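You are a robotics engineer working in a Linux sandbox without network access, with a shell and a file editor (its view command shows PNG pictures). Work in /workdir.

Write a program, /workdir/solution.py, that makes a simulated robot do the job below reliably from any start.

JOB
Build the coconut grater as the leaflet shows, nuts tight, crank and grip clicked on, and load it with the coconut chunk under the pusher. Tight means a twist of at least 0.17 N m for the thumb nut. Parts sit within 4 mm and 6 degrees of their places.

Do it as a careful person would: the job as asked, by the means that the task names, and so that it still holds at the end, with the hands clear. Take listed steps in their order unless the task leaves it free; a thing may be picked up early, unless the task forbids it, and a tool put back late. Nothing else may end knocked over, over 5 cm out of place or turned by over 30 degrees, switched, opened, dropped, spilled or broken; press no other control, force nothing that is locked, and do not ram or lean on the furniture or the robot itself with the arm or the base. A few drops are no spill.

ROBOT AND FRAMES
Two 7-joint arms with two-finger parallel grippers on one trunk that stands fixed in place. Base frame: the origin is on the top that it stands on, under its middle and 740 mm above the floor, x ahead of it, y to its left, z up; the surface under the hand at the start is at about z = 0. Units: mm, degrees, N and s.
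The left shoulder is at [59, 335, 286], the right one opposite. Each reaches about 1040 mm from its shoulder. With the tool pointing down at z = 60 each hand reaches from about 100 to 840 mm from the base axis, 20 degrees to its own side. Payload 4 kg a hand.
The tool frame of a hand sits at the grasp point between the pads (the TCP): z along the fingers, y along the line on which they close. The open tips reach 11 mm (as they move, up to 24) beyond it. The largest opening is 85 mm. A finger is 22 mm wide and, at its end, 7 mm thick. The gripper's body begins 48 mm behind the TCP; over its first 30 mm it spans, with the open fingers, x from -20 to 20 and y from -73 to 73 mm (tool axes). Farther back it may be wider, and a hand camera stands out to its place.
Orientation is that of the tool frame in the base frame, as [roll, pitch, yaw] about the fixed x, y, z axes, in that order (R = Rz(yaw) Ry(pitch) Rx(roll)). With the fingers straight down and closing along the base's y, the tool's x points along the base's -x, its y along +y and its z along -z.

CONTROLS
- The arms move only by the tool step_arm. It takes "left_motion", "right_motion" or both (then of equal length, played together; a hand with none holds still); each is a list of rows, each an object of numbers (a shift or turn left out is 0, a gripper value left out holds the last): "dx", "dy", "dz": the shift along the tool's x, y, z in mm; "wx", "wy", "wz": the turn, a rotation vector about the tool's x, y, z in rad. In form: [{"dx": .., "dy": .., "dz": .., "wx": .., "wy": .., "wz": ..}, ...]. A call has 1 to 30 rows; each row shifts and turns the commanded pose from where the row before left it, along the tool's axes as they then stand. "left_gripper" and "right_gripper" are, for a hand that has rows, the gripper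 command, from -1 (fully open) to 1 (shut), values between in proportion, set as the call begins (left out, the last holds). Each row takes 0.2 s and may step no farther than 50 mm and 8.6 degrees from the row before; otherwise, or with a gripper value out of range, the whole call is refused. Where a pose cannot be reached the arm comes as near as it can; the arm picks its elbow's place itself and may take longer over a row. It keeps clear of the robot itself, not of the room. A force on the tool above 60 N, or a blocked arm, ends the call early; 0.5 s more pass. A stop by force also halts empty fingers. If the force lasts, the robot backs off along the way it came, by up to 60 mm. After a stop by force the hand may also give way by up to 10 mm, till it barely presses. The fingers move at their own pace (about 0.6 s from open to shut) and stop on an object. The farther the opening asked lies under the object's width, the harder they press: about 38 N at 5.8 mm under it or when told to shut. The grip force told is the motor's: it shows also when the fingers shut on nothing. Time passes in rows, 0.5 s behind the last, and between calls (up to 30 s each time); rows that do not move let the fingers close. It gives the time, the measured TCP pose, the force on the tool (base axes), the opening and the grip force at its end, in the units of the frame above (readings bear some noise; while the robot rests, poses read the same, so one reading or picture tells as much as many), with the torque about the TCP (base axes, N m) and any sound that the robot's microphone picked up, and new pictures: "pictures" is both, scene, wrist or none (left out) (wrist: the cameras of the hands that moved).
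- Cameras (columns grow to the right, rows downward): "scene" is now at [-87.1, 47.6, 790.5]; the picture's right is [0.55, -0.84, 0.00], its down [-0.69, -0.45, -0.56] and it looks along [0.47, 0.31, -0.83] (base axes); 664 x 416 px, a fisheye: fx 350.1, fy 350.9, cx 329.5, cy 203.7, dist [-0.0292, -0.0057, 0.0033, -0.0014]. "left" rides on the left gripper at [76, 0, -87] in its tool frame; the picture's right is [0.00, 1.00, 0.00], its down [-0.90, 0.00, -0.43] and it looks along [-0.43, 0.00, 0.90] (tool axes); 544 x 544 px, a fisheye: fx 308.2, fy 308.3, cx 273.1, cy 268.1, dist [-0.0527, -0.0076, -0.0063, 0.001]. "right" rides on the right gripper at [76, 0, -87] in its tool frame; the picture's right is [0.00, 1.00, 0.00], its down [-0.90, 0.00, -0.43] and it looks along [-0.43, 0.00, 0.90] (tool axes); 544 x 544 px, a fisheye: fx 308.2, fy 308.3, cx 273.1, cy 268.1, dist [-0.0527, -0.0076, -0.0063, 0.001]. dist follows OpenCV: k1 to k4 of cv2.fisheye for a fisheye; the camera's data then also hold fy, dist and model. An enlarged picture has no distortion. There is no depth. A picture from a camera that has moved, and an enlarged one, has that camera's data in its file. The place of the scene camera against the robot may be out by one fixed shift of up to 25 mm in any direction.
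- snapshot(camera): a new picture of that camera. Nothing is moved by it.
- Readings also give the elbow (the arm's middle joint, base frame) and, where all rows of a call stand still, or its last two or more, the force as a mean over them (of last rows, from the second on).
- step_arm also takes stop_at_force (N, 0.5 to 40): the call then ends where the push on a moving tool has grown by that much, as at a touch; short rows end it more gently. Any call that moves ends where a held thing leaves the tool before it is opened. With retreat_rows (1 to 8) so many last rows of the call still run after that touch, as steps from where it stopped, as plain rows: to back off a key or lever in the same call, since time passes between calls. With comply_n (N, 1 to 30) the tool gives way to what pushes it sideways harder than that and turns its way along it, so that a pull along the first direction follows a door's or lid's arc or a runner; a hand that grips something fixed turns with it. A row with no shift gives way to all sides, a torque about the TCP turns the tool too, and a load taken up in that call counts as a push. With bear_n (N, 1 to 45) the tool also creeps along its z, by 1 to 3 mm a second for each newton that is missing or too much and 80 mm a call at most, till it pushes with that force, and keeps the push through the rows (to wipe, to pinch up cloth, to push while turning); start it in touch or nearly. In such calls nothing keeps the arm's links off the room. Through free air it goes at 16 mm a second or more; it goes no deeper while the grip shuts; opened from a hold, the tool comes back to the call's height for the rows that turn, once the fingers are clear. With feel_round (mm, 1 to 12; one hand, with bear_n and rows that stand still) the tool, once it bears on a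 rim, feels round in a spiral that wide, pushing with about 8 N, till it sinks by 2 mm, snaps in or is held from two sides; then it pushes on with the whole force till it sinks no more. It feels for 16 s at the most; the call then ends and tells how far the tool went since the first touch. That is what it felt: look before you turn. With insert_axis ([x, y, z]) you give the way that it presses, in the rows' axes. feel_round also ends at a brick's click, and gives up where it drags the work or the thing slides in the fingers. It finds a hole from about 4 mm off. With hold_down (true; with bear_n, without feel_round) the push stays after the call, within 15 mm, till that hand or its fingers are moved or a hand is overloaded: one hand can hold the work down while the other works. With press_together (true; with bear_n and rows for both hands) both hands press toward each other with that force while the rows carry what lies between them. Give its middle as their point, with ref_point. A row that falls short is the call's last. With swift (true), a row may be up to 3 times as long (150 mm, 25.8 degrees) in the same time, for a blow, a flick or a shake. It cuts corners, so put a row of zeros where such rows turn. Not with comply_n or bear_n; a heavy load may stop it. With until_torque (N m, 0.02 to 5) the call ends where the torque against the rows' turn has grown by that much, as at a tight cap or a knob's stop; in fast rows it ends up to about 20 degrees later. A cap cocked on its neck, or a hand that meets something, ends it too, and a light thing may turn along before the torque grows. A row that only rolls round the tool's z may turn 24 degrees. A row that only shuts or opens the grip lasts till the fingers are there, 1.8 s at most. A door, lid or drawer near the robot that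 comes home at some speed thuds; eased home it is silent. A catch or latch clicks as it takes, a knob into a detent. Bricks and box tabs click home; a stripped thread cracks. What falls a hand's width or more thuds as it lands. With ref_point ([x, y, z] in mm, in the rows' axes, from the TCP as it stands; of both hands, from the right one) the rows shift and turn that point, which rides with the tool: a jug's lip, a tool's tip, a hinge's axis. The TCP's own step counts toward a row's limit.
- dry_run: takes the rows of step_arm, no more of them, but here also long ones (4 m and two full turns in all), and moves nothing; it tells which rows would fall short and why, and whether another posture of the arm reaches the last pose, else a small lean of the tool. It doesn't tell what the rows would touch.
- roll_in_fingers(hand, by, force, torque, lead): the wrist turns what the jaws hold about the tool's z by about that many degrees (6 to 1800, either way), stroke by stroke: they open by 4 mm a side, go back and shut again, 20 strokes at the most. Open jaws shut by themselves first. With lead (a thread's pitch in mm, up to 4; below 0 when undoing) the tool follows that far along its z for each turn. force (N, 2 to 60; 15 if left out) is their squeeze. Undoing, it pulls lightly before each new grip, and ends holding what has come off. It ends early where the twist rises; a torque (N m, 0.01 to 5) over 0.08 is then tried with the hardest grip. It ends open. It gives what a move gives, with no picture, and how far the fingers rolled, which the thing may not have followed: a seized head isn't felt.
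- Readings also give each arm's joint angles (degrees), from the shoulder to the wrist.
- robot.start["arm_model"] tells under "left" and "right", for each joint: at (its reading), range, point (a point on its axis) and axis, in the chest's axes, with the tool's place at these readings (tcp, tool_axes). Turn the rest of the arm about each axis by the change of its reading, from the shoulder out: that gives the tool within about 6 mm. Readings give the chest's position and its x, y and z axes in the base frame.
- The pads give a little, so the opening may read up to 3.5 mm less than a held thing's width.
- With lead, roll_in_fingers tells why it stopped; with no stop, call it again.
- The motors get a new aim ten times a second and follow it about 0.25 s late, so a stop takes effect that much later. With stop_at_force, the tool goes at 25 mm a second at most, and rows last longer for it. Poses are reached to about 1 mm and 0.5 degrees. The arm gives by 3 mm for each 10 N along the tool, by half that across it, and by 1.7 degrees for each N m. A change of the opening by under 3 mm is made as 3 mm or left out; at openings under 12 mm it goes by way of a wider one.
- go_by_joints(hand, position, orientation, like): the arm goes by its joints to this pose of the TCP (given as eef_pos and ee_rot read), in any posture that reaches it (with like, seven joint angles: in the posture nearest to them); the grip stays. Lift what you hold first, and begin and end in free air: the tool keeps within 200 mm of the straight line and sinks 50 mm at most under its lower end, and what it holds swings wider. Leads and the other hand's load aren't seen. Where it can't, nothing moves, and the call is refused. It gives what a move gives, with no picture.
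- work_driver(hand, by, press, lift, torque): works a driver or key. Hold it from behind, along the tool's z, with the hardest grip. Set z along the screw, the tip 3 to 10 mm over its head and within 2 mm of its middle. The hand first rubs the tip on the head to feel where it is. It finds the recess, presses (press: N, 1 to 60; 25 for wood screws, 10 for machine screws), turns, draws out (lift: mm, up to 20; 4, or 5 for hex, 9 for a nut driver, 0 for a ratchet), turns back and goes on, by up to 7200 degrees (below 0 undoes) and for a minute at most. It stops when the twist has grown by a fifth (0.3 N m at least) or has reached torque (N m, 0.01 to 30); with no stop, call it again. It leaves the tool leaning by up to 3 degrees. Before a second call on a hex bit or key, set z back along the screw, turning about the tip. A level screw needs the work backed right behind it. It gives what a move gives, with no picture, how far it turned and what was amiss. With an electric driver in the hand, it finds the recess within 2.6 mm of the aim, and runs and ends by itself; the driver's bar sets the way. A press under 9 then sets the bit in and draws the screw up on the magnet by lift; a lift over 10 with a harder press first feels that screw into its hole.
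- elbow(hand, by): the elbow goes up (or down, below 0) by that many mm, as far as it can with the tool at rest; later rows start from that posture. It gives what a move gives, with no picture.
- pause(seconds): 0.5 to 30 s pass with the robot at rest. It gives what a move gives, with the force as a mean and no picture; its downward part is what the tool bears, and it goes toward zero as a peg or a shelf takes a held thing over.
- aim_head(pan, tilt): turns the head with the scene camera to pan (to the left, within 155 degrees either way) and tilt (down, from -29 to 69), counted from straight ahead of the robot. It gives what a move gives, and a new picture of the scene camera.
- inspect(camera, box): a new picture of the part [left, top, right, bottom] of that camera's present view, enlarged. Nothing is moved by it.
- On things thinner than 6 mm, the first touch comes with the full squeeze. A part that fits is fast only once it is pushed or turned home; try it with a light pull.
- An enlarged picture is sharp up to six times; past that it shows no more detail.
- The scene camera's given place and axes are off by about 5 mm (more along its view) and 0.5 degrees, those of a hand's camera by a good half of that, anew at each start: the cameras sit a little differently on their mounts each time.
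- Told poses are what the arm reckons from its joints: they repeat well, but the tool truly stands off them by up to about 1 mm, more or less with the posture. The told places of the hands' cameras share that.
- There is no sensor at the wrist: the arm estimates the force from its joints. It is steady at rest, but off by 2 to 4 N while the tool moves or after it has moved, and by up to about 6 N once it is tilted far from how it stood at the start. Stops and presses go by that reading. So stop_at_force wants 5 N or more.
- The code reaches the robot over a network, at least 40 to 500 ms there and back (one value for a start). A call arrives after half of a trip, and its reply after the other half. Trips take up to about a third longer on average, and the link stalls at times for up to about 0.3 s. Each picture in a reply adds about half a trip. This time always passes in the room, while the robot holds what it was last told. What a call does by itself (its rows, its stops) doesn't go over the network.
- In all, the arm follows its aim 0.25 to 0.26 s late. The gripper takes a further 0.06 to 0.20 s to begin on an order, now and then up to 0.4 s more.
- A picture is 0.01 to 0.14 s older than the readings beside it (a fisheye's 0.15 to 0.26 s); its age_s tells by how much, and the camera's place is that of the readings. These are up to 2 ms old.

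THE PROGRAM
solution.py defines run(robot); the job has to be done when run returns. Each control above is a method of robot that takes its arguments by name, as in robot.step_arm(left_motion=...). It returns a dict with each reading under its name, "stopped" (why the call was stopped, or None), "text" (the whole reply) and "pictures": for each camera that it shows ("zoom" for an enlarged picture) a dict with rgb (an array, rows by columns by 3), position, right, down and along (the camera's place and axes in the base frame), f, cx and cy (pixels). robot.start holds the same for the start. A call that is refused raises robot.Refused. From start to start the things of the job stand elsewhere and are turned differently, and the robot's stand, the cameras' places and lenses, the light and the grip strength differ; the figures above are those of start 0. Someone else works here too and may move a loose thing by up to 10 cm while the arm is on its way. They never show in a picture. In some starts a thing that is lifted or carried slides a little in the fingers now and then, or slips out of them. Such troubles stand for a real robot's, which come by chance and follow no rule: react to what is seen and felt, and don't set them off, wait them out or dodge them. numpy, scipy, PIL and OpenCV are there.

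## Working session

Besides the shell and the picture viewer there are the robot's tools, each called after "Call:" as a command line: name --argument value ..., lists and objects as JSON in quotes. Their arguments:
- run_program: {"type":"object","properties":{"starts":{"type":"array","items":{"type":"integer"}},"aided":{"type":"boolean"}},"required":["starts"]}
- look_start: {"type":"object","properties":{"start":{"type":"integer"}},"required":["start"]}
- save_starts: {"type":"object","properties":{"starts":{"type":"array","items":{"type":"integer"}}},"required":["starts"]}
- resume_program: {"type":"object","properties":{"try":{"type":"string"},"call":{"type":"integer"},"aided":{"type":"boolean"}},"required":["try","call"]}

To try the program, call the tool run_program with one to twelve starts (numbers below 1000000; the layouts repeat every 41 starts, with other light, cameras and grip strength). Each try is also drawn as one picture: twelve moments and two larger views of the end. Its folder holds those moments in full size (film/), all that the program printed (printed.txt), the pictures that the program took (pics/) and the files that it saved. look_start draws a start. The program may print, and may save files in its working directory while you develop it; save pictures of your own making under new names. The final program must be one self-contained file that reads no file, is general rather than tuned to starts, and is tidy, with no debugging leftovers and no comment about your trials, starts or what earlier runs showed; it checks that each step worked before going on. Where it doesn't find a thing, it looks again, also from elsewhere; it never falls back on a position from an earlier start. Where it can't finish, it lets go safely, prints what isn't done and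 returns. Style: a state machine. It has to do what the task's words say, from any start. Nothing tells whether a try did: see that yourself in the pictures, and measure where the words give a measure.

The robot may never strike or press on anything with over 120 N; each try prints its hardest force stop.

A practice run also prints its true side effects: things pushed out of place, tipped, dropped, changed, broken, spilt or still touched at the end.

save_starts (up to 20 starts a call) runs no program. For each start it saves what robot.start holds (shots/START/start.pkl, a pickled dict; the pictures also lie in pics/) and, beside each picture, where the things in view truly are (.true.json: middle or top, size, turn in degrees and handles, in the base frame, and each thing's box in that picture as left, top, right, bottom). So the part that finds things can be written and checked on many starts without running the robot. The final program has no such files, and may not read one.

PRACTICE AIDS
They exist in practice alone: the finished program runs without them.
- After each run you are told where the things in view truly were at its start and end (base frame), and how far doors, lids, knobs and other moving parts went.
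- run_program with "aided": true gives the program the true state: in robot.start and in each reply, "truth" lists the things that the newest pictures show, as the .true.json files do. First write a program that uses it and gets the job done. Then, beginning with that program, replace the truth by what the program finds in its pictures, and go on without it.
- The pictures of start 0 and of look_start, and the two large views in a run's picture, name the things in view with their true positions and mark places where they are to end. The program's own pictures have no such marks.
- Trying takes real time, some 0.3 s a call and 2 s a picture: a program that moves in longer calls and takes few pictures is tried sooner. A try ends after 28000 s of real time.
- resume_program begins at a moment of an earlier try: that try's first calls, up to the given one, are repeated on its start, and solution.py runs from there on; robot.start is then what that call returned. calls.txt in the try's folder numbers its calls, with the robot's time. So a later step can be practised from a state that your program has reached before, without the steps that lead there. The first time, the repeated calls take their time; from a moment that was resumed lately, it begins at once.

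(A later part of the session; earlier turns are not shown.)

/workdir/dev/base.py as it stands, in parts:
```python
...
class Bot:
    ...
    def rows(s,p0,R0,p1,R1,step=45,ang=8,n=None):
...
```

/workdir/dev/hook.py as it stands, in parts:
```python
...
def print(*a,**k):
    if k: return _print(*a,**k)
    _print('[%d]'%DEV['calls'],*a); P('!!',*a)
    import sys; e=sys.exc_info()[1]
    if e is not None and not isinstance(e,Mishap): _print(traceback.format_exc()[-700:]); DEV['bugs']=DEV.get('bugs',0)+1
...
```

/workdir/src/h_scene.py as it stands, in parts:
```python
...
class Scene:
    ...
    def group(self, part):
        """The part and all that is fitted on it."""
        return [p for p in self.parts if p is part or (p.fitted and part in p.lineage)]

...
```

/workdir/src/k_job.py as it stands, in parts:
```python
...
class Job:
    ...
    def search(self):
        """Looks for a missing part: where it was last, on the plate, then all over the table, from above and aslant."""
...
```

```bash
cd /workdir && cat dev/hook.py dev/lg.sh dev/load.py dev/build.py dev/ed.py; ls dev
```

```text
# ================= dev hook =================
import pickle, base64, traceback, time as _time, zlib, io
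from PIL import Image
np.set_printoptions(precision=1,suppress=True,linewidth=200)
DEV=dict(calls=0,pics=0,link=None,verbose=False,truth={},quiet=False)
LOG=open('log.txt','w',buffering=1)
def P(*a): print('[%d %.0fs]'%(DEV['calls'],DEV['link'].readings['time']),*a,file=LOG)
_print=print
def print(*a,**k):
    if k: return _print(*a,**k)
    _print('[%d]'%DEV['calls'],*a); P('!!',*a)
    import sys; e=sys.exc_info()[1]
    if e is not None and not isinstance(e,Mishap): _print(traceback.format_exc()[-700:]); DEV['bugs']=DEV.get('bugs',0)+1
def show(T):
    return '%s rpy%s'%(T[:3,3].round(1),Rotation.from_matrix(T[:3,:3]).as_euler('xyz',degrees=True).round(1))
def delta(A,B):
    return 'd%s r%s'%((B[:3,3]-A[:3,3]).round(1),np.degrees(Rotation.from_matrix(B[:3,:3]@A[:3,:3].T).as_rotvec()).round(1))
_call=Link.call
def call(self,control,**a):
    t0=self.readings['time']; q0={h:np.array(self.readings[h+'_joint angles']) for h in('left','right')}
    try: r=_call(self,control,**a)
    except Exception as e:
        P('REFUSED',control,str(e)[:150]); raise
    DEV['calls']+=1
    extra=[l[:90] for l in r['text'].split('\n') if not l.startswith(('time','left_','right_','chest','head','left joints','right joints','truth'))]
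    if control=='go_by_joints':
        h=a['hand']; q=np.array(r[h+'_joint angles'])
        if DEV['verbose'] or r['stopped'] or abs(q-a['like']).max()>4 or 'heard' in r['text']: P('  go',h,'dq %.0f'%abs(q-q0[h]).max(),'off %.1f'%abs(q-a['like']).max(),q.round(),r[h+'_eef_pos'],extra)
    elif control=='step_arm':
        for h in('left','right'):
          if h+'_motion' in a:
            if DEV['state']=='INSERT':
                arm=DEV['job'].arm; e=(arm.tool-arm.aim)[:3,3]; w=DEV['job'].part.inward; P('  lag',(e-w*(e@w)).round(1),'%.1f'%(e@w),'%.1f deg'%gap(arm.tool,arm.aim)[1])
            if extra or r['stopped'] or DEV['verbose'] or 'stop_at_force' in a or DEV['state'] in('CLICK','TURN_CRANK') or (DEV['state']=='GRASP' and r[h+'_grip_force']>3):
                P('  step',h,len(a[h+'_motion']),{k[-7:]:round(v,2) if isinstance(v,float) else v for k,v in a.items() if 'motion' not in k},r[h+'_eef_pos'],'F',r[h+'_wrist_force'],'w',r[h+'_grip_width'],r[h+'_grip_force'],extra or '')
    elif control not in('inspect','snapshot','aim_head'):
        h=a.get('hand','left')
        P('  ',control,'pos',r[h+'_eef_pos'],r[h+'_ee_rot'],'w',r[h+'_grip_width'],extra)
    return r
Link.call=call
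def overlay(view,items):
    im=view.rgb.copy()
    for shape,T,col in items:
        p,_,s=shape.outline(apply(inverse(T),view.eye),700); w=apply(T,p); w=w[unhidden(w,view.eye,view.screens)]
        for u in view.project(w):
            if 0<=u[0]<im.shape[1]-1 and 0<=u[1]<im.shape[0]-1: im[int(round(u[1])),int(round(u[0]))]=col
    return im
_locate=locate
def near_truth(name,mid):
    ts=[t for t in DEV['link'].readings.get('truth',[]) if t['name'].endswith(name) and 'top' not in t['name'] and 'mill' not in t['name']]
    if not ts: return ''
    t=min(ts,key=lambda t:np.linalg.norm(t['centre']-mid)); return 'err%s y%s t%s'%((mid-t['centre']).round(1),t.get('yaw'),t.get('tilt'))
def locate(views,shape,guess,spread,frame=None,**k):
    T,s=_locate(views,shape,guess,spread,frame,**k); DEV.setdefault('scores',[]).append((T,s))
    job=DEV.get('job'); name=next((p.kind.label for p in job.scene.parts if p.kind.shape.pieces is shape.pieces),'group').split()[-1]
    if not DEV['quiet']:
        DEV['pics']+=1
        P('  locate',name+('PEG' if shape.focus else ''),'%.2f'%s,delta(guess,T),near_truth(name,apply(T,(shape.low+shape.high)/2)),'#%d'%DEV['pics'])
        Image.fromarray(overlay(views[0],[(shape,T,(0,0,255))])).save('L%03d_%s.jpg'%(DEV['pics'],name),quality=85)
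    return T,s
_recognise=recognise
def recognise(view,blob,wanted):
    DEV['quiet']=True; s=_recognise(view,blob,wanted); DEV['quiet']=False; DEV['pics']+=1
    name=s.kind.label.split()[-1] if s else 'none'
    P('  blob',blob.mean(0)[:2].round(),len(blob),name,'%.2f'%s.merit if s else '',near_truth(name,s.middle) if s else '','#%d'%DEV['pics'])
    Image.fromarray(overlay(view,[(s.kind.shape,s.pose,(0,0,255))] if s else [])).save('R%03d_%s.jpg'%(DEV['pics'],name),quality=80)
    return s
_swing=Job.sight_swing
def sight_swing(self,view,crank):
    DEV['quiet']=True; DEV['scores']=[]; r=_swing(self,view,crank); DEV['quiet']=False; DEV['pics']+=1
    P('  swing',r,'%.1f'%crank.swung,' '.join('%.0f:%.0f'%(heading((inverse(crank.ideal)@T)[:3,0]),100*s) for T,s in DEV['scores']),near_truth('crank',crank.middle),'#%d'%DEV['pics'])
    Image.fromarray(overlay(view,[(crank.kind.shape,crank.pose,(0,0,255))])).save('L%03d_swing.jpg'%DEV['pics'],quality=85)
    return r
Job.sight_swing=sight_swing
_preference=preference
def preference(*a):
    v=_preference(*a); P('  preference %.0f'%v); return v
_merit_of=merit_of
def merit_of(*a):
    v=_merit_of(*a)
    if not DEV['quiet']: P('  merit %.2f'%v)
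    return v
def fixed(job):
    d={('cls',k):v for k,v in globals().items() if isinstance(v,type)}
    d['link',]=job.link
    for a in job.arms: d['chain',a.side]=a.chain; d['lens',a.side]=a.lens
    for p in job.scene.parts:
        d['kind',p.kind.label]=p.kind
        for i,g in enumerate(p.kind.grasps): d['grasp',p.kind.label,i]=g
    for i,g in enumerate(CHUTE_GRASPS): d['chute',i]=g
    for i,g in enumerate(CRANK_PIN_GRASPS): d['crankpin',i]=g
    return d
def save_state(job,state):
    ids={id(v):k for k,v in fixed(job).items()}
    class Pk(pickle.Pickler):
        def persistent_id(s,o): return repr(ids[id(o)]) if id(o) in ids else None
    b=io.BytesIO(); Pk(b,2).dump(dict(state=state.name,calls=DEV['calls'],job=vars(job),heard=job.link.heard,readings={k:v for k,v in job.link.readings.items() if k not in('pictures','text')}))
    open('state_%04d_%s.pkl'%(DEV['calls'],state.name),'wb').write(zlib.compress(b.getvalue()))
def load_state(job,data):
    objs={repr(k):v for k,v in fixed(job).items()}
    class Up(pickle.Unpickler):
        def persistent_load(s,k): return objs[k]
    d=Up(io.BytesIO(zlib.decompress(data))).load(); vars(job).update(d['job']); DEV['calls']=d['calls']; DEV['readings']=d.get('readings'); job.link.heard=d['heard']
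    for p,q in zip(job.scene.parts,leaflet()):
        for k in('seat','travel','play','turns','peg'): setattr(p,k,getattr(q,k))
    for a in job.arms: vars(a).setdefault('shunned',[]); vars(a).setdefault('balked',None)
    job.scene.furniture.entries=job.scene.furniture.entries[:3]+STAND.entries+job.scene.furniture.entries[-6:] if len(job.scene.furniture.entries)>3+len(STAND.entries)+6 else job.scene.furniture.entries
    return State[d['state']]
def wrap_states(cls):
    for st in State:
        n=st.name.lower()
        if hasattr(cls,n):
            def make(f,st):
                def g(self):
                    DEV['state']=st.name
                    if st.name in('CHOOSE','GRASP','CARRY','ALIGN','INSERT','SCREW','CLICK','VERIFY','RECOVER','STEADY','SEARCH','FINISH','TURN_CRANK','RELEASE','GO_TO_CRANK'): save_state(self,st)
                    pl=self.plan
                    P(st.name,self.part.kind.label if self.part and st.name not in('CHOOSE','STUDY','SEARCH') else '',
                      '%s %.1f %s'%(pl.arm.side,pl.price,pl.arm.tool[:3,2].round(2).tolist()) if st.name in('GRASP','ALIGN','SET_DOWN') else '')
                    if DEV.get('stop') and DEV['stop'](self,st): return State.DONE
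                    if DEV.get('bugs',0)>1 or self.mishaps>DEV.get('mishaps',9) or _time.process_time()>DEV.get('cpu',900) or self.link.readings['time']>DEV.get('simtime',2600):
                        print('DEV LIMIT'); return State.DONE
                    if st.name=='SEARCH':
                        DEV['searches']=DEV.get('searches',0)+1
                        if DEV['searches']>7: print('DEV LIMIT searches'); return State.DONE
                    return f(self)
                return g
            setattr(cls,n,make(getattr(cls,n),st))
class Resumed:
    def __init__(s,robot,first):
        s.__dict__['r']=robot; s.__dict__['start']={**first,**robot.start,'pictures':first['pictures']}
    def __getattr__(s,n): return getattr(s.r,n)
def run(robot):
    cls=globals().get('DevJob',Job); wrap_states(cls)
    blob=globals().get('BLOB') and pickle.loads(zlib.decompress(base64.b64decode(BLOB)))
    if blob: robot=Resumed(robot,blob['first'])
    else:
        first=dict(robot.start); first['pictures']={k:{**v,'rgb':np.zeros_like(v['rgb'])} for k,v in first['pictures'].items()}; first.pop('truth',None)
        pickle.dump(first,open('first.pkl','wb'))
    job=cls(robot); DEV['job']=job; DEV['link']=job.link
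    if blob: pickle.dump(blob['first'],open('first.pkl','wb'))
    t=_time.process_time()
    try:
        if blob:
            st=load_state(job,blob['state'])
            if hasattr(job,'resumed'): st=job.resumed(st) or st
            job.run(st)
        else: job.run()
    except Exception: print(traceback.format_exc()[-900:])
    P('end; cpu %.0f s'%(_time.process_time()-t)); save_state(job,State.DONE)
    if 'truth' in job.link.readings: audit(job)
def audit(job):
    ts=job.link.call('snapshot',camera='scene').get('truth',[]); sc=job.scene
    b=[t for t in ts if t['name'].endswith('base')]
    if not b: return P('audit: no base')
    B=shift(*b[0]['centre'][:2],0)@turn(Z,b[0]['yaw']); sc.base.pose=B; out=[]
    for p in sc.parts[1:]:
        name=p.kind.label.split()[-1]; c=[t for t in ts if t['name'].endswith(name) and 'top' not in t['name'] and 'mill' not in t['name']]
        if not c or not p.fitted: out.append(name+' ?'); continue
        want=apply(p.ideal,p.kind.shape.middle); t=min(c,key=lambda t:np.linalg.norm(t['centre']-want))
        out.append('%s%s y%.0f t%s'%(name,((t['centre']-want)@B[:3,:3]).round().astype(int).tolist(),wrap(t['yaw']-b[0]['yaw']),t['tilt']))
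    P('audit',' '.join(out).replace(', ',','))
#!/bin/bash
# lg.sh run start from to
awk -v a=$3 -v b=$4 '{c=substr($1,2)+0; if(c>=a&&c<=b) print}' /workdir/runs/$(printf %03d $1)_start$2/log.txt | sed -e 's/np.float64//g' -e 's/  */ /g' -e "s/stopped in row \([0-9]*\) ([a-z]* hand): /stop\1 /" -e 's/the force on the tool changed by as much as was asked.*/force/' | cut -c1-${5:-170}
import glob,pickle,json,time,sys,os
for f in sorted(glob.glob('/workdir/src/*.py')): exec(compile(open(f).read(),f,'exec'))
from PIL import Image
np.set_printoptions(precision=2,suppress=True,linewidth=200)
def overlay(view,items,up=1,col=(0,0,255)):
    im=cv2.resize(view.rgb,None,fx=up,fy=up,interpolation=cv2.INTER_CUBIC)
    for shape,T in items:
        p,_,s=shape.outline(apply(inverse(T),view.eye),900); w=apply(T,p); w=w[unhidden(w,view.eye,view.screens)]
        for u in (view.project(w)+0.5)*up-0.5:
            if 0<=u[0]<im.shape[1]-1 and 0<=u[1]<im.shape[0]-1: im[int(round(u[1])),int(round(u[0]))]=col
    return im
def sheet(ims,fn,cols=4,size=544):
    ims=[cv2.resize(i,(size,size),interpolation=cv2.INTER_AREA) if i.shape[:2]!=(size,size) else i for i in ims]
    while len(ims)%cols: ims.append(ims[0]*0)
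    Image.fromarray(np.vstack([np.hstack(ims[i:i+cols]) for i in range(0,len(ims),cols)])).save(fn)
def loadview(fn):
    v=View.__new__(View); vars(v).update(pickle.load(open(fn,'rb'))); v.cache={}; return v
def show(T):
    return '%s rpy%s'%(T[:3,3].round(1),Rotation.from_matrix(T[:3,:3]).as_euler('xyz',degrees=True).round(1))
def rpy(p,a): return pose(p,Rotation.from_euler('xyz',a,degrees=True).as_matrix())
"""build.py [dev|exp.py] [run:start:call[:STATE]]  -> solution.py ; no args = final program"""
import sys,glob,pickle,base64,zlib
src=''.join(open(f).read() for f in sorted(glob.glob('/workdir/src/*.py')))
args=sys.argv[1:]
if args:
    src+=open('/workdir/dev/hook.py').read()
    for a in args:
        if a.endswith('.py'): src+='\n'+open('/workdir/dev/'+a).read()
        elif ':' in a:
            r,s,c,*st=a.split(':'); d=glob.glob(f'/workdir/runs/{int(r):03d}_start{s}')[0]
            f=sorted(glob.glob(f'{d}/state_{int(c):04d}_{st[0] if st else "*"}.pkl'))[0]; print(f)
            blob=dict(first=pickle.load(open(d+'/first.pkl','rb')),state=open(f,'rb').read())
            src+='\nBLOB=%r\n'%base64.b64encode(zlib.compress(pickle.dumps(blob))).decode()
compile(src,'solution.py','exec')
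open('/workdir/solution.py','w').write(src); print(len(src.split('\n')),'lines')
def sub(fn,old,new,count=1):
    s=open('/workdir/src/'+fn).read()
    assert s.count(old)>=1,(fn,old)
    assert count!=1 or s.count(old)==1,(fn,old,s.count(old))
    open('/workdir/src/'+fn,'w').write(s.replace(old,new))
def method(fn,name,new):
    """replace a def (method or function) by new text"""
    import re
    s=open('/workdir/src/'+fn).read()
    ms=list(re.finditer(r'^( *)def %s\('%name,s,re.M)); assert len(ms)==1,(name,len(ms))
    m=ms[0]; ind=len(m.group(1)); lines=s[m.start():].split('\n'); n=1
    while n<len(lines) and (not lines[n].strip() or len(lines[n])-len(lines[n].lstrip())>ind): n+=1
    while not lines[n-1].strip(): n-=1
    open('/workdir/src/'+fn,'w').write(s[:m.start()]+new.strip('\n')+'\n'+'\n'.join(lines[n:]))
base.py
build.py
common.py
dims.pkl
dims.py
dims2.pkl
e1.py
e10.py
e11.py
e12.py
e13.py
e14.py
e15.py
e16.py
e17.py
e2.py
e20.py
e21.py
e22.py
e23.py
e3.py
e4.py
e5.py
e6.py
e7.py
e8.py
e9.py
ed.py
fake.py
fit2.py
fitdims.py
fitfinger.py
hook.py
k_job_old.txt
kin.py
layouts.py
lg.sh
load.py
load2.py
ortho.py
sheet.py
t1.py
t10.py
t11.py
t12.py
t13.py
t14.py
t15.py
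t16.py
t17.py
t18.py
t19.py
t2.py
t20.py
t21.py
t22.py
t23.py
t24.py
t25.py
t26.py
t27.py
t28.py
t3.py
t30.py
t31.py
t32.py
t33.py
t4.py
t5.py
t6.py
t7.py
t8.py
t9.py
truth.py
util.py
```

```bash
cd /workdir && python3 - <<'E'
import json,glob
f=sorted(glob.glob('shots/0/pics/*true.json'))
print(f)
for t in json.load(open(f[-1])) if isinstance(json.load(open(f[-1])),list) else json.load(open(f[-1])).values():
    print(t)
E
cat dev/fitdims.py | head -60
```

```text
['shots/0/pics/000_left.true.json', 'shots/0/pics/000_right.true.json', 'shots/0/pics/000_scene.true.json']
0.0
[{'name': 'green grater base', 'centre': [435.0, 199.0, 23.0], 'size': [190.0, 120.0, 46.0], 'yaw': -91.0, 'tilt': 0, 'foot_top_z': [0.0, 46.0], 'box': [344, 174, 425, 240]}, {'name': 'white catch bowl', 'centre': [437.0, 444.0, 21.0], 'size': [86.0, 86.0, 43.0], 'yaw': -155.0, 'tilt': 0, 'foot_top_z': [0.0, 43.0], 'box': [295, 146, 325, 174]}, {'name': 'square post', 'centre': [529.0, 353.0, 51.0], 'size': [28.0, 28.0, 101.0], 'yaw': 112.0, 'tilt': 0, 'foot_top_z': [0.0, 101.0], 'box': [348, 134, 362, 163]}, {'name': 'lock pin', 'centre': [160.0, 156.0, 9.0], 'size': [18.0, 71.0, 18.0], 'yaw': 180.0, 'tilt': 0, 'foot_top_z': [0.0, 18.0], 'box': [331, 285, 359, 306]}, {'name': 'drum cradle', 'centre': [295.0, 297.0, 35.0], 'size': [56.0, 132.0, 70.0], 'yaw': 20.0, 'tilt': 0, 'foot_top_z': [0.0, 70.0], 'box': [298, 205, 353, 233]}, {'name': 'grater drum', 'centre': [388.0, -48.0, 46.0], 'size': [50.0, 50.0, 92.0], 'yaw': 17.0, 'tilt': 0, 'foot_top_z': [0.0, 93.0], 'box': [450, 246, 476, 273]}, {'name': 'feed hood', 'centre': [261.0, 448.0, 39.0], 'size': [56.0, 132.0, 78.0], 'yaw': 123.0, 'tilt': 0, 'foot_top_z': [0.0, 78.0], 'box': [259, 185, 283, 232]}, {'name': 'coconut chunk', 'centre': [531.0,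 202.0, 12.0], 'size': [24.0, 24.0, 24.0], 'yaw': -72.0, 'tilt': 0, 'foot_top_z': [0.0, 24.0], 'box': [396, 173, 406, 185]}, {'name': 'wooden pusher', 'centre': [465.0, 2.0, 35.0], 'size': [32.0, 32.0, 69.0], 'yaw': 171.0, 'tilt': 0, 'foot_top_z': [0.0, 69.0], 'box': [446, 216, 467, 240]}, {'name': 'thumb nut', 'centre': [304.0, -87.0, 12.0], 'size': [25.0, 24.0, 24.0], 'yaw': -47.0, 'tilt': 0, 'foot_top_z': [0.0, 24.0], 'box': [456, 290, 469, 302]}, {'name': 'thumb nut', 'centre': [367.0, 57.0, 12.0], 'size': [25.0, 24.0, 24.0], 'yaw': -145.0, 'tilt': 0, 'foot_top_z': [0.0, 24.0], 'box': [417, 242, 429, 254]}, {'name': 'grater crank', 'centre': [289.0, 26.0, 11.0], 'size': [90.0, 24.0, 32.0], 'yaw': 54.0, 'tilt': 88, 'foot_top_z': [-4.0, 25.0], 'box': [404, 264, 430, 300]}, {'name': 'crank grip', 'centre': [188.0, -9.0, 11.0], 'size': [24.0, 24.0, 45.0], 'yaw': 24.0, 'tilt': 88, 'foot_top_z': [-1.0, 24.0], 'box': [408, 311, 419, 332]}, {'name': 'brass top nut', 'centre': [380.0, -170.0, 11.0], 'size': [27.0, 26.0, 21.0], 'yaw': -90.0, 'tilt': 0, 'foot_top_z': [0.0, 21.0], 'box': [493, 282, 505, 293]}, {'name': 'rusty cone', 'centre': [450.0, -170.0, 26.0], 'size': [32.0, 30.0, 52.0], 'yaw': -90.0, 'tilt': 0, 'foot_top_z': [0.0, 52.0], 'box': [501, 255, 518, 273]}, {'name': 'scrap tin', 'centre': [260.0, -205.0, 11.0], 'size': [100.0, 100.0, 22.0], 'yaw': -90.0, 'tilt': 0, 'foot_top_z': [0.0, 22.0], 'box': [468, 303, 521, 363]}]
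exec(open('/workdir/dev/dims.py').read().split("if __name__")[0])
import copy
FIX=dict(base=['L','W'],bowl=['fz','bz_'],post=['c0'],cradle=['sh'],hood=[],chunk=[],pin=[],drum=[],pusher=[],nut=[],crank=[],grip=[])
for v in L:
    v['D']=np.eye(4); v['view']=View(v['zoom'])
use=[i for i in range(len(L)) if i not in (25,)]
def run(keys,reach,dims,perview):
    global Ts
    idx={}; n=0; prior=[]; cur=[]
    for h in mounts: idx[h]=n; n+=6; prior+=[3]*3+[0.006]*3; cur+=list(to_twist(mounts[h]))
    for k in keys:
        idx[k]=n; n+=6; free=k in('crank','grip','pin')
        prior+=[5,5,1 if free else 1e-3,0.03 if free else 1e-5,0.03 if free else 1e-5,0.05]; cur+=[0]*6
        for d in D[k]:
            idx[k,d]=n; n+=1; prior.append(1.0 if dims and d not in FIX[k] else 1e-3); cur.append(0)
    ids=[i for i in use if L[i]['key'] in keys]
    for i in ids: idx[i]=n; n+=6; prior+=[0.4*perview+1e-3]*3+[0.0015*perview+1e-6]*3; cur+=list(to_twist(L[i]['D']))
    prior=np.array(prior); H=np.diag(1/prior**2); g=np.array(cur)/prior**2
    out={}
    for k in keys:
        f=globals()[k]; S=Shape(f(D[k])); Sd={}
        if dims:
            for d in D[k]:
                e=dict(D[k]); e[d]+=0.01; Sd[d]=Shape(f(e))
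        for i in ids:
            if L[i]['key']!=k: continue
            v=L[i]['view']; v.pose=v.told@mounts[L[i]['h']]@L[i]['D']; T=Ts[k]
            m=match_edges(v,S,T,reach,700); ed,t=S.last_samples; ed=ed[S.last_keep]; t=t[S.last_keep]
            e=m.errors(v,T); J=np.zeros((len(e),n)); P0=v.pose.copy()
            for j in range(6):
                tw=np.zeros(6); tw[j]=0.01 if j<3 else 1e-4
                c=shift(*T[:3,3]); J[:,idx[k]+j]=(m.errors(v,c@from_twist(tw)@inverse(c)@T)-e)/tw[j]
                v.pose=P0@from_twist(tw); J[:,idx[L[i]['h']]+j]=J[:,idx[i]+j]=(m.errors(v,T)-e)/tw[j]; v.pose=P0
            p0=m.points
            for d,s in Sd.items():
                if s.ends.shape!=S.ends.shape: print('topo',k,d); continue
                m.points=s.ends[ed,0]+t[:,None]*(s.ends[ed,1]-s.ends[ed,0]); J[:,idx[k,d]]=(m.errors(v,T)-e)/0.01
            w=m.weights/(1+(e/(0.35*reach))**2)**2/max(0.25*reach,0.3)**2*0.3
            H+=J.T@(J*w[:,None]); g+=J.T@(w*e); out[i]=float((m.weights*(abs(e)<0.4)).mean())
    x=-np.linalg.solve(H,g)
    for h in mounts: mounts[h]=mounts[h]@from_twist(x[idx[h]:idx[h]+6])
    for k in keys:
        c=shift(*Ts[k][:3,3]); Ts[k]=c@from_twist(x[idx[k]:idx[k]+6])@inverse(c)@Ts[k]
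        for d in D[k]: D[k][d]+=x[idx[k,d]]
    for i in ids: L[i]['D']=L[i]['D']@from_twist(x[idx[i]:idx[i]+6])
    return out
if __name__=='__main__':
    K=list(D)
    for r in (5,4,3,3): run(K,r,False,0.5)
    for r in (3,3,2,2,2,1.5,1.5,1,1,1,0.7,0.7): o=run(K,r,True,1)
    for h in mounts: print(h,to_twist(mounts[h])[:3].round(2),np.degrees(to_twist(mounts[h])[3:]).round(2))
    for k in K:
        print(k,{a:round(float(b),1) for a,b in D[k].items()},Ts[k][:3,3].round(1),Rotation.from_matrix(Ts[k][:3,:3]).as_euler('xyz',degrees=True).round(1),[round(o[i],2) for i in o if L[i]['key']==k])
    print('view err',np.std([to_twist(L[i]['D']) for i in use],0).round(4))
    pickle.dump((D,Ts,mounts,[v['D'] for v in L]),open('/workdir/dev/dims.pkl','wb'))
    sheet([4,8,13,19,24,28,33,37,44,51,57,62],'/workdir/pics/a.png')
```

```bash
cd /workdir && dev/lg.sh 45 5 560 760 200
```

```text
[566 1173s] step left 22 {'t_force': 25} [420.8, 211.8, 313.5] F [1.0, -0.6, -0.7] w 62.3 0.0 
[566 1173s] VERIFY crank 
[567 1173s] locate group 0.44 d[-0.1 0. -0. ] r[-0.1 -0.2 -0.8] #159
[567 1173s] locate group 0.48 d[0.8 0.8 0.2] r[-1.7 0.4 1.5] #160
[567 1173s] locate group 0.36 d[-0.1 -0.9 -0. ] r[ 0.4 -0. -0.4] #161
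[567 1173s] swing True 0.9 -90:4 -82:4 -67:3 -57:2 -40:19 -33:25 -10:20 1:80 1:80 15:16 38:17 err[0.6 1.3 0.8] y4.0 t90 #162
[567 1173s] locate crank 0.75 d[-0. -3.2 -0.7] r[-0.1 -0.2 -0.4] err[ 0.8 -0.8 0. ] y4.0 t90 #163
[567 1173s] CHOOSE 
[567 1173s] APPROACH crank grip 
[570 1191s] GRASP crank grip left 11.2 [0.18, -0.19, -0.96]
[572 1192s] locate grip 0.90 d[-0.2 1.1 -0.4] r[ 0. 0. -0.2] err[-0.9 -0.5 -0. ] y-145.0 t88 #164
[574 1194s] locate grip 0.86 d[-0. -0.1 0. ] r[-0. 0. -0.] err[-1. -0.7 -0. ] y-145.0 t88 #165
[575 1197s] step left 10 {'t_force': 10} [513.9, 217.6, 28.5] F [-1.0, 0.9, 2.0] w 35.3 0.0 
[576 1199s] step left 3 {'gripper': 1.0} [513.9, 217.6, 28.4] F [-0.1, 1.5, 0.2] w 20.9 37.0 
[576 1199s] LIFT crank grip 
[578 1203s] CARRY crank grip 
[579 1203s] locate grip 0.78 d[-0.3 0.6 -0.2] r[-0.3 0.5 0.2] err[-0.6 -1.3 -0.4] y-136.0 t88 #166
[580 1211s] go left dq 26 off 7.5 [ 39. 2. 25. 91. -9. 75. -48.] [437.0, 182.5, 390.9] []
[582 1216s] SET_DOWN crank grip left 8.2 [-0.15, 0.22, -0.96]
[583 1216s] locate grip 0.77 d[ 0.5 -0.2 0.1] r[ 0.2 -0.3 -0.1] err[-0.3 -0.3 -0.7] y-51.0 t87 #167
[585 1221s] step left 8 {'t_force': 7} [150.5, 99.7, 28.3] F [0.4, 2.0, 3.0] w 20.9 36.9 
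[590 1227s] locate grip 0.87 d[-0.1 0. -0.5] r[ 0. 0. -0.4] err[-0.9 -1.1 -0. ] y-48.0 t88 #168
[590 1227s] CHOOSE 
[590 1227s] APPROACH crank grip 
[594 1240s] GRASP crank grip right 3.0 [-0.33, -0.33, -0.89]
[596 1241s] locate grip 0.83 d[1. 0.4 0. ] r[-0. -0. -0.] err[ 0.1 -0.7 0. ] y-48.0 t88 #169
[598 1243s] locate grip 0.77 d[ 0. -0.6 0.3] r[-0. -0. 0.] err[ 0.1 -1.3 0.3] y-48.0 t88 #170
[599 1246s] step right 9 {'t_force': 10} [154.7, 108.6, 27.1] F [-1.5, 1.2, -0.6] w 35.0 0.1 
[600 1247s] step right 3 {'gripper': 1.0} [154.8, 108.8, 27.4] F [-1.8, 1.5, -0.1] w 20.9 36.6 
[600 1247s] LIFT crank grip 
[602 1252s] CARRY crank grip 
[603 1252s] locate grip 0.68 d[ 0.5 -0.2 0.7] r[ 0.1 -0. -0.1] err[ 0.8 -1.1 0.2] y-49.0 t88 #171
[603 1252s] locate grip 0.70 d[0.7 0.5 0.9] r[ 0.3 -0.4 -0.5] err[ 1.1 -0.5 0.6] y-49.0 t88 #172
[604 1255s] go right dq 18 off 26.7 [ 58. 39. -2. 69. -15. 96. -43.] [218.0, 90.0, 245.8] ['heard: thud', 'stopped (right hand): the held thing left the tool; the commanded pose is now the measured']
[604 1255s] !! carry: the right arm was stopped on its way
[604 1255s] RECOVER crank grip 
[605 1256s] CHOOSE 
[605 1256s] SEARCH 
[608 1267s] go right dq 54 off 4.7 [ 56. 25. -5. 68. -4. 91. 120.] [282.6, 87.8, 345.4] []
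[610 1267s] blob [230. 86.] 78 grip 1.11 err[ 0.2 0.4 -0.4] y-40.0 t180 #173
[610 1267s] CHOOSE 
[610 1267s] APPROACH crank grip 
[614 1286s] GRASP crank grip left 11.2 [-0.62, 0.35, -0.7]
[616 1287s] locate grip 0.98 d[-2.1 0.1 -0.1] r[0. 0. 0.] err[-1.9 0.5 -0.5] y-40.0 t180 #174
[618 1289s] locate grip 0.99 d[ 0.4 -0.1 0.3] r[0. 0. 0.] err[-1.5 0.4 -0.2] y-40.0 t180 #175
[619 1292s] step left 9 {'t_force': 10} [240.0, 79.8, 42.9] F [1.2, -0.1, 0.1] w 35.7 0.2 
[620 1294s] step left 3 {'gripper': 1.0} [239.8, 79.7, 43.0] F [0.7, 0.0, 1.2] w 20.9 36.9 
[620 1294s] LIFT crank grip 
[622 1298s] CARRY crank grip 
[623 1298s] locate grip 1.00 d[-0.4 -0.7 0. ] r[ 0.2 -0.6 0.1] err[-1.4 0.4 -0. ] y-39.0 t180 #176
[625 1313s] SET_DOWN crank grip left 10.0 [-0.51, 0.52, -0.68]
[626 1313s] locate grip 0.95 d[-0.2 0.3 0.1] r[0.1 0. 0. ] err[-0.1 0.8 -1.3] y34.0 t88 #177
[628 1318s] step left 8 {'t_force': 7} [167.6, 92.3, 24.6] F [-0.1, 0.4, 2.4] w 20.9 36.8 ['stop8 force
[633 1324s] locate grip 0.94 d[ 3. -0. -0.4] r[ 0. 0. -0.4] err[0.1 0.1 0. ] y35.0 t87 #178
[633 1324s] CHOOSE 
[633 1324s] APPROACH crank grip 
[637 1338s] GRASP crank grip right 4.6 [0.15, -0.15, -0.98]
[639 1340s] locate grip 0.89 d[ 0.9 -0. -0.5] r[-0. -0. -0.] err[ 1. 0.1 -0.4] y35.0 t87 #179
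[641 1342s] locate grip 0.79 d[ 0.9 -0.3 0. ] r[-0. -0. 0.] err[ 1.9 -0.3 -0.4] y35.0 t87 #180
[642 1344s] step right 10 {'t_force': 10} [161.5, 104.1, 27.1] F [-0.6, 0.4, 0.5] w 35.0 0.0 
[643 1346s] step right 3 {'gripper': 1.0} [161.4, 104.2, 27.3] F [-0.6, 0.6, 0.7] w 20.9 36.6 
[643 1346s] LIFT crank grip 
[645 1351s] CARRY crank grip 
[646 1351s] locate grip 0.76 d[0.4 0.9 0.5] r[ 0.7 0.7 -0.4] err[ 2.2 -1. 0.4] y35.0 t87 #181
[650 1363s] STEADY crank grip 
[653 1369s] locate base 0.80 d[-0.2 0.9 -0. ] r[ 0. -0. -0.] err[ 0.4 -0.4 -0.1] y-90.0 t0 #182
[655 1374s] step left 10 {'t_force': 10} [419.7, 159.6, 221.6] F [1.6, 0.7, -0.1] w 61.6 0.0 
[657 1377s] ALIGN crank grip right 1.4 [-0.24, 0.24, -0.94]
[658 1377s] locate grip 0.80 d[ 0.9 -0.9 -0.1] r[0.1 0. 0.3] err[0.7 1.9 0.4] y156.0 t88 #183
[660 1379s] locate group 0.57 d[-0. 0. 0.1] r[-0.2 -0.1 -0. ] #184
[660 1379s] locate group 0.60 d[0.5 0.6 0.1] r[-1.3 0.7 1. ] #185
[660 1379s] locate group 0.48 d[0.1 0.8 0.1] r[-0.2 0. 0.4] #186
[660 1379s] swing True -0.6 28:21 13:23 -1:70 -5:30 -18:21 err[0.6 2.9 0.9] y7.0 t90 #187
[660 1379s] locate crank 0.69 d[-1. -1.1 0.4] r[ 0.3 -1.5 -0.3] err[0.1 2.4 1.1] y7.0 t90 #188
[660 1379s] locate crank 0.71 d[-0.2 -0. -0. ] r[ 0. -0.2 -0. ] err[0. 2.3 1.1] y7.0 t90 #189
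[661 1379s] locate crankPEG 0.80 d[0. 0.2 0.2] r[ 0. -0. 0.] err[0.1 2.5 1.3] y7.0 t90 #190
[662 1382s] INSERT crank grip 
[663 1384s] lag [0. 0. 0.5] 0.2 0.4 deg
[664 1387s] lag [0. 0. 0.7] -1.6 0.4 deg
[664 1387s] step right 15 {'t_force': 8} [426.5, 87.4, 97.7] F [-1.9, -2.9, 1.8] w 20.9 36.9 
[664 1387s] CLICK crank grip 
[665 1388s] step right 3 {} [426.9, 88.7, 97.7] F [-2.7, -7.5, 4.1] w 20.9 36.7 
[666 1390s] step right 3 {} [427.1, 89.1, 97.6] F [-3.3, -9.8, 3.8] w 20.9 36.5 
[667 1391s] step right 3 {} [427.5, 90.1, 97.5] F [-3.3, -12.9, 5.9] w 20.9 36.7 
[668 1392s] step right 3 {} [427.8, 90.5, 97.4] F [-4.0, -18.1, 7.4] w 20.9 37.3 
[669 1393s] step right 3 {} [428.0, 90.9, 97.4] F [-4.4, -21.6, 8.2] w 20.9 36.8 
[670 1394s] step right 3 {} [428.3, 91.5, 97.9] F [-4.8, -25.4, 9.9] w 20.9 36.5 
[671 1396s] step right 3 {} [428.6, 92.8, 98.0] F [-3.9, -27.6, 8.2] w 20.9 37.2 
[672 1397s] step right 3 {} [428.8, 93.1, 98.0] F [-5.3, -31.2, 9.9] w 20.9 36.7 
[673 1398s] step right 3 {} [429.1, 93.2, 97.8] F [-6.1, -35.2, 11.0] w 20.9 36.8 
[674 1399s] step right 3 {} [429.4, 93.5, 97.8] F [-7.0, -41.0, 11.5] w 20.9 36.4 
[675 1401s] step right 3 {} [429.6, 93.8, 97.9] F [-7.2, -44.8, 14.7] w 20.9 37.0 
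[676 1402s] step right 3 {} [429.5, 93.9, 98.0] F [-6.3, -46.9, 14.8] w 20.9 36.4 
[677 1403s] step right 3 {} [429.4, 94.0, 98.0] F [-5.5, -48.7, 14.7] w 20.9 36.8 
[678 1404s] step right 3 {} [428.9, 94.2, 98.0] F [-4.2, -51.0, 14.5] w 20.9 36.9 
[679 1406s] step right 3 {} [428.6, 94.2, 98.1] F [-3.5, -51.8, 15.0] w 20.9 37.1 
[680 1409s] step right 13 {} [426.6, 86.5, 97.7] F [0.2, 1.0, 3.1] w 20.9 36.7 
[681 1410s] step right 5 {'t_force': 8} [426.6, 76.9, 98.0] F [-1.3, 5.0, 0.9] w 20.9 36.5 
[681 1410s] !! click: the crank grip does not click on
[681 1410s] RECOVER crank grip 
[682 1412s] step right 5 {'t_force': 25} [426.8, 53.0, 96.8] F [0.9, 2.0, 0.7] w 20.9 37.3 
[683 1416s] step right 14 {'t_force': 25} [444.2, 55.9, 162.3] F [0.4, 1.2, -2.0] w 20.9 37.3 
[686 1424s] step left 21 {'t_force': 25} [420.4, 211.3, 305.1] F [1.5, -0.4, -1.4] w 62.3 0.0 
[686 1424s] CARRY crank grip 
[687 1424s] locate grip 0.78 d[ 0.4 -0.2 0.1] r[-0.1 0. -0.2] err[0.5 2. 0.7] y165.0 t89 #191
[689 1429s] STEADY crank grip 
[692 1435s] locate base 0.82 d[ 0.1 -0.2 -0.1] r[-0. -0. 0.1] err[ 0.5 -0.6 -0.3] y-90.0 t0 #192
[694 1440s] step left 9 {'t_force': 10} [421.1, 159.2, 220.9] F [1.8, 0.5, 0.1] w 62.3 0.0 
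[696 1443s] ALIGN crank grip right 1.0 [-0.25, 0.25, -0.94]
[697 1443s] locate grip 0.79 d[ 0.1 -0. 0. ] r[-0.1 -0. -0.3] err[1.1 1.8 0.1] y165.0 t89 #193
[699 1445s] locate group 0.51 d[0. 0. 0.] r[-0.1 0.1 0.2] #194
[699 1445s] locate group 0.69 d[0.4 0.1 0. ] r[-0.7 0.2 1.1] #195
[699 1445s] locate group 0.73 d[0.2 0.5 0.1] r[-0.4 -0. 0.3] #196
[699 1445s] swing True -0.2 16:23 7:31 -0:72 -14:26 -24:0 err[1.4 2.9 0.3] y13.0 t90 #197
[699 1445s] locate crank 0.77 d[-0.1 0.1 0.2] r[-0.3 -0.4 -0.3] err[1.3 2.9 0.5] y13.0 t90 #198
[699 1445s] locate crank 0.79 d[-0.2 -0. 0.1] r[-0. -0.2 -0. ] err[1.2 2.8 0.6] y13.0 t90 #199
[700 1445s] locate crankPEG 0.84 d[0.1 0.2 0.1] r[-0. 0.2 -0. ] err[1.1 3. 0.7] y13.0 t90 #200
[701 1448s] INSERT crank grip 
[702 1450s] lag [-0. -0. -0.3] -0.5 0.4 deg
[703 1452s] lag [0.3 0.1 1.8] -20.1 0.3 deg
[703 1452s] step right 15 {'t_force': 8} [426.9, 68.5, 97.6] F [-0.9, 4.2, 1.8] w 20.9 36.6 ['stop8 force
[703 1452s] !! insert: the crank grip stopped 16 mm short of its seat
[703 1452s] RECOVER crank grip 
[704 1453s] step right 4 {'t_force': 25} [426.4, 51.6, 94.4] F [0.3, 2.0, 1.5] w 20.9 37.1 
[705 1456s] step right 14 {'t_force': 25} [444.0, 54.7, 159.8] F [-0.7, 2.7, -0.8] w 20.9 37.1 
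[708 1464s] step left 22 {'t_force': 25} [421.1, 213.3, 312.3] F [1.2, -0.3, -0.9] w 61.2 0.2 
[708 1464s] CARRY crank grip 
[709 1464s] locate grip 0.79 d[ 0.3 0. -0.1] r[ 0.1 -0.1 -0.1] err[1.5 1.8 0.4] y166.0 t89 #201
[711 1470s] STEADY crank grip 
[714 1476s] locate base 0.82 d[ 0. 0.2 -0.1] r[-0. -0. 0.] err[ 0.5 -0.4 -0.4] y-90.0 t0 #202
[716 1480s] step left 9 {'t_force': 10} [420.1, 158.6, 220.6] F [1.2, 1.0, 0.2] w 61.2 0.0 
[718 1484s] ALIGN crank grip right 0.9 [-0.26, 0.24, -0.93]
[719 1484s] locate grip 0.79 d[0.1 0.5 0.1] r[ 0. -0.1 -0.1] err[1.4 1.8 0.2] y166.0 t89 #203
[721 1486s] locate group 0.57 d[0.1 0. 0. ] r[-0.1 0. 0.3] #204
[721 1486s] locate group 0.62 d[ 0.6 -0. -0. ] r[-0.4 -0.3 0.7] #205
[721 1486s] locate group 0.84 d[0.1 0.7 0.2] r[-0.6 -0. 0.3] #206
[721 1486s] swing True 0.2 18:23 7:30 0:74 -15:47 -24:0 err[1.3 2.3 0.4] y20.0 t90 #207
[721 1486s] locate crank 0.86 d[-0.3 0.1 0.1] r[ 0. -0.1 -0.5] err[1. 2.2 0.2] y20.0 t90 #208
[721 1486s] locate crank 0.87 d[-0. -0. -0.] r[-0. -0. -0.] err[1. 2.2 0.2] y20.0 t90 #209
[722 1486s] locate crankPEG 0.84 d[0. 0.3 0.2] r[-0. 0.2 -0. ] err[0.9 2.5 0.4] y20.0 t90 #210
[723 1488s] INSERT crank grip 
[724 1490s] lag [-0.1 0. 0.4] -0.2 0.4 deg
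[725 1494s] lag [-0.2 0. 0.7] -0.9 0.2 deg
[725 1494s] step right 15 {'t_force': 8} [426.5, 87.8, 97.7] F [-1.3, -1.9, -0.2] w 20.9 37.2 
[725 1494s] CLICK crank grip 
[726 1495s] step right 3 {} [427.0, 88.9, 97.4] F [-1.5, -5.4, 0.2] w 20.9 36.8 
[727 1496s] step right 3 {} [427.4, 89.6, 97.2] F [-1.7, -8.9, 1.8] w 20.9 36.8 
[728 1497s] step right 3 {} [427.7, 90.5, 97.4] F [-2.1, -11.4, 2.6] w 20.9 36.8 
[729 1499s] step right 3 {} [427.9, 90.7, 97.4] F [-2.7, -16.1, 3.6] w 20.9 37.1 
[730 1500s] step right 3 {} [428.2, 91.4, 97.4] F [-3.0, -19.2, 4.4] w 20.9 37.1 
[731 1501s] step right 3 {} [428.4, 92.3, 97.4] F [-3.6, -23.1, 6.7] w 20.9 36.6 
[732 1502s] step right 3 {} [428.6, 92.8, 97.5] F [-4.3, -27.4, 7.8] w 20.9 36.5 
[733 1504s] step right 3 {} [428.9, 93.2, 97.5] F [-4.8, -31.8, 8.7] w 20.9 36.7 
[734 1505s] step right 3 {} [429.2, 93.6, 97.6] F [-5.3, -35.2, 9.5] w 20.9 36.9 
[735 1506s] step right 3 {} [429.5, 93.9, 97.6] F [-6.7, -39.8, 10.8] w 20.9 36.6 
[736 1507s] step right 3 {} [429.9, 94.2, 97.7] F [-7.4, -43.8, 11.9] w 20.9 36.4 
[737 1508s] step right 3 {} [429.8, 94.3, 97.7] F [-5.8, -48.1, 13.0] w 20.9 37.4 
[738 1510s] step right 3 {} [429.7, 94.5, 98.0] F [-4.9, -48.8, 12.4] w 20.9 37.0 ['heard: snap']
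[739 1513s] step right 12 {} [427.1, 85.2, 97.8] F [2.1, 3.6, 3.0] w 20.9 36.5 
[739 1513s] RELEASE crank grip 
[746 1528s] step left 22 {'t_force': 25} [420.9, 212.6, 311.6] F [1.9, -0.7, -1.8] w 62.3 0.1 
[746 1528s] VERIFY crank grip 
[747 1528s] locate group 0.50 d[-0. 0.1 0. ] r[-0.2 -0. 0.1] #211
[747 1528s] locate group 0.64 d[ 0.2 0.4 -0. ] r[ 0.3 -0.7 1.4] #212
[747 1528s] locate group 0.66 d[0. 0.9 0.2] r[-0.4 -0. 0.3] #213
[747 1528s] swing True 0.4 20:41 15:32 0:70 -15:36 -15:37 err[ 1. 2. -0.2] y23.0 t91 #214
[747 1528s] locate group 0.72 d[-0.3 0.1 0.3] r[ 0.3 0.2 -0.5] #215
[747 1528s] locate grip 0.87 d[ 0.9 -1.2 2.2] r[-0.2 -0. -0.7] err[ 1.3 0.5 -0.4] y-171.0 t91 #216
[747 1528s] CHOOSE 
[747 1528s] APPROACH coconut chunk 
[752 1543s] GRASP coconut chunk left 2.2 [0.0, -0.0, -1.0]
[754 1545s] locate chunk 1.00 d[-2.5 -1.6 -0.2] r[ 0. 0. -0.1] err[-1.6 -0.5 -0.5] y89.0 t0 #217
[756 1547s] locate chunk 1.00 d[-0.1 0.4 -0.2] r[0. 0. 0.] err[-1.6 -0.1 -0.7] y89.0 t0 #218
[757 1550s] step left 10 {'t_force': 10} [200.2, -16.9, 40.0] F [0.2, 1.7, 0.4] w 38.0 0.2 
[758 1552s] step left 3 {'gripper': 0.51} [200.5, -17.7, 40.5] F [1.1, 0.1, 0.8] w 23.9 13.6 
[758 1552s] LIFT coconut chunk 
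[760 1556s] CARRY coconut chunk 
```

```bash
cd /workdir && python3 - <<'E'
import re,glob
for s in (2,3,5,6,8,10,11,13,14,15,16,22):
    L=open(f'runs/045_start{s}/log.txt').read().split('\n')
    for i,l in enumerate(L):
        if re.search(r'\] CLICK',l):
            print(s,l.strip())
            j=i+1; rows=[]
            while ' step ' in L[j]:
                m=re.search(r'\} \[([^\]]*)\] F \[([^\]]*)\]',L[j]); 
                rows.append(([float(x) for x in m.group(1).split(',')],[float(x) for x in m.group(2).split(',')],'snap' in L[j])); j+=1
            p0=rows[0][0]
            import numpy as np
            print('   ',' '.join('%s%s%s'%((np.array(p)-p0).round(0).astype(int).tolist(),np.round(f).astype(int).tolist(),'*' if sn else '') for k,(p,f,sn) in enumerate(rows) if sn or k%3==0 or k>=len(rows)-3).replace(', ',','), L[j][-40:])
E
```

```text
3 [506 1124s] CLICK crank
    [0,0,0][0,-3,0] [1,2,0][-1,-12,2] [1,4,0][-2,-17,1]* [-1,0,0][1,2,-2] [512 1132s] RELEASE crank 
3 [574 1257s] CLICK crank grip
    [0,0,0][2,-4,3] [0,1,0][2,-7,2] [0,2,0][0,-8,3]* [0,-3,1][1,3,2] [578 1262s] RELEASE crank grip 
5 [551 1148s] CLICK crank
    [0,0,0][0,-7,4] [1,3,0][-2,-17,5] [1,5,0][-4,-23,7] [1,6,0][-5,-24,7]* [-1,-1,0][1,2,-1] [559 1159s] RELEASE crank 
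5 [664 1387s] CLICK crank grip
    [0,0,0][-3,-8,4] [1,2,0][-4,-18,7] [2,4,0][-4,-28,8] [2,5,0][-7,-41,12] [2,5,0][-6,-49,15] [2,6,0][-4,-52,15] [0,-2,0][0,1,3] [0,-12,0][-1,5,1]  click: the crank grip does not click on
5 [725 1494s] CLICK crank grip
    [0,0,0][-2,-5,0] [1,2,0][-3,-16,4] [2,4,0][-4,-27,8] [2,5,0][-7,-40,11] [3,5,0][-6,-48,13] [3,6,1][-5,-49,12]* [0,-4,0][2,4,3] [739 1513s] RELEASE crank grip 
6 [582 1227s] CLICK crank
    [0,0,0][-3,-4,1] [0,2,0][-4,-12,3] [2,5,1][-6,-22,6] [2,6,1][-5,-22,7]* [0,0,0][-1,2,-2] [591 1240s] RELEASE crank 
6 [753 1559s] CLICK crank grip
    [0,0,0][-1,-4,2] [1,2,0][0,-13,5] [1,5,0][-1,-21,6] [2,5,0][-4,-34,10] [4,7,0][-6,-43,12] [5,9,0][-7,-46,16] [6,9,0][-6,-48,17] [0,-4,-1][0,2,-1] [0,-13,0][0,0,-1]  click: the crank grip does not click on
6 [797 1636s] CLICK crank grip
    [0,0,0][0,-3,2] [1,2,0][0,-9,3] [2,5,0][-1,-19,5] [3,6,0][-4,-30,7] [4,7,0][-6,-41,10] [5,7,0][-7,-45,13] [5,7,1][-6,-46,14] [0,-6,0][0,2,2] [1,-15,0][1,1,2]  click: the crank grip does not click on
6 [861 1754s] CLICK crank grip
    [0,0,0][0,-6,3] [1,4,-1][0,-13,5] [1,6,-1][0,-18,4]* [-1,0,0][1,4,1] [4,1,-1][-3,1,1] [6,0,0][-2,1,2] [870 1766s] RELEASE crank grip 
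10 [582 1367s] CLICK crank
    [0,0,0][-2,-4,-1] [0,2,0][-1,-11,2] [0,4,0][-2,-17,5] [0,5,0][-3,-20,6]* [0,1,0][0,-2,-1] [590 1380s] RELEASE crank 
10 [652 1516s] CLICK crank grip
    [0,0,0][0,-4,4] [1,3,0][0,-10,5] [1,6,0][0,-16,8] [2,8,0][-1,-28,8] [3,10,-1][0,-35,9] [3,13,-1][1,-40,9] [-1,0,-2][-1,0,4] [0,-8,-2][-2,1,4]  click: the crank grip does not click on
10 [693 1596s] CLICK crank grip
    [0,0,0][1,-8,3] [0,3,0][0,-14,4] [1,5,0][0,-23,7] [1,6,0][-2,-35,9] [2,7,0][-1,-44,10] [1,8,0][1,-50,13] [2,18,-1][1,-48,8] [0,-2,0][-2,1,-2] [3,-11,0][-1,0,-1]  click: the crank grip does not click on
11 [581 1169s] CLICK crank
    [0,0,0][-2,-3,1] [0,3,0][-3,-13,3] [1,4,0][-3,-16,3] [1,6,0][-3,-18,4]* [0,-2,0][2,2,-3] [588 1178s] RELEASE crank 
11 [626 1250s] CLICK crank grip
    [0,0,0][-3,-2,0] [1,4,0][-3,-10,3] [1,8,0][-4,-13,3]* [-1,4,0][-1,4,0] [6,2,0][-3,3,3] [9,2,0][-3,2,2] [635 1262s] RELEASE crank grip 
13 [611 1395s] CLICK crank
    [0,0,0][-1,-6,6] [1,3,0][-2,-14,7] [2,4,0][-4,-21,10] [2,6,1][-6,-22,10]* [0,1,0][1,3,4] [619 1407s] RELEASE crank 
13 [683 1548s] CLICK crank grip
    [0,0,0][-1,-10,4] [2,2,0][-4,-18,6] [3,5,0][-4,-27,7]* [-1,-2,0][1,1,-1] [1,-2,0][0,0,1] [1,-2,0][1,0,1] [693 1564s] RELEASE crank grip 
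14 [677 1372s] CLICK crank
    [0,0,0][11,-6,0] [0,1,0][13,-7,0] [-2,1,0][15,-7,0]* [0,1,0][5,-1,0] [682 1379s] RELEASE crank 
14 [718 1443s] CLICK crank grip
    [0,0,0][8,-2,2] [-3,1,0][11,-4,2] [-4,2,-1][17,-6,-1] [-6,3,-1][16,-7,0]* [-1,1,-1][-1,1,1] [5,8,-2][-2,-1,3] [6,9,-2][-2,-2,4] [729 1458s] RELEASE crank grip 
15 [573 1186s] CLICK crank
    [0,0,0][-1,-6,1] [1,3,0][-1,-14,2] [1,4,1][-1,-17,3] [1,5,1][-1,-19,5]* [0,0,0][1,1,-1] [580 1195s] RELEASE crank 
15 [815 1642s] CLICK crank grip
    [0,0,0][0,-6,3] [0,2,0][0,-15,4] [1,5,0][-1,-24,6] [1,6,0][-1,-37,9] [2,6,0][-4,-48,13] [3,8,0][-4,-52,15] [3,8,0][-3,-53,17] [-1,-4,0][-1,2,1] [-1,-13,0][-1,2,1]  click: the crank grip does not click on
15 [908 1809s] CLICK crank grip
    [0,0,0][0,-7,5] [1,3,-1][0,-15,5] [0,7,-2][0,-20,4] [0,9,-2][0,-22,5]* [-2,-1,-1][0,6,0] [917 1821s] RELEASE crank grip 
22 [568 1237s] CLICK crank
    [0,0,0][-2,-5,4] [2,4,0][-4,-12,6] [3,6,1][-6,-17,8] [3,7,1][-7,-21,11]* [1,3,0][1,-1,5] [576 1248s] RELEASE crank 
```

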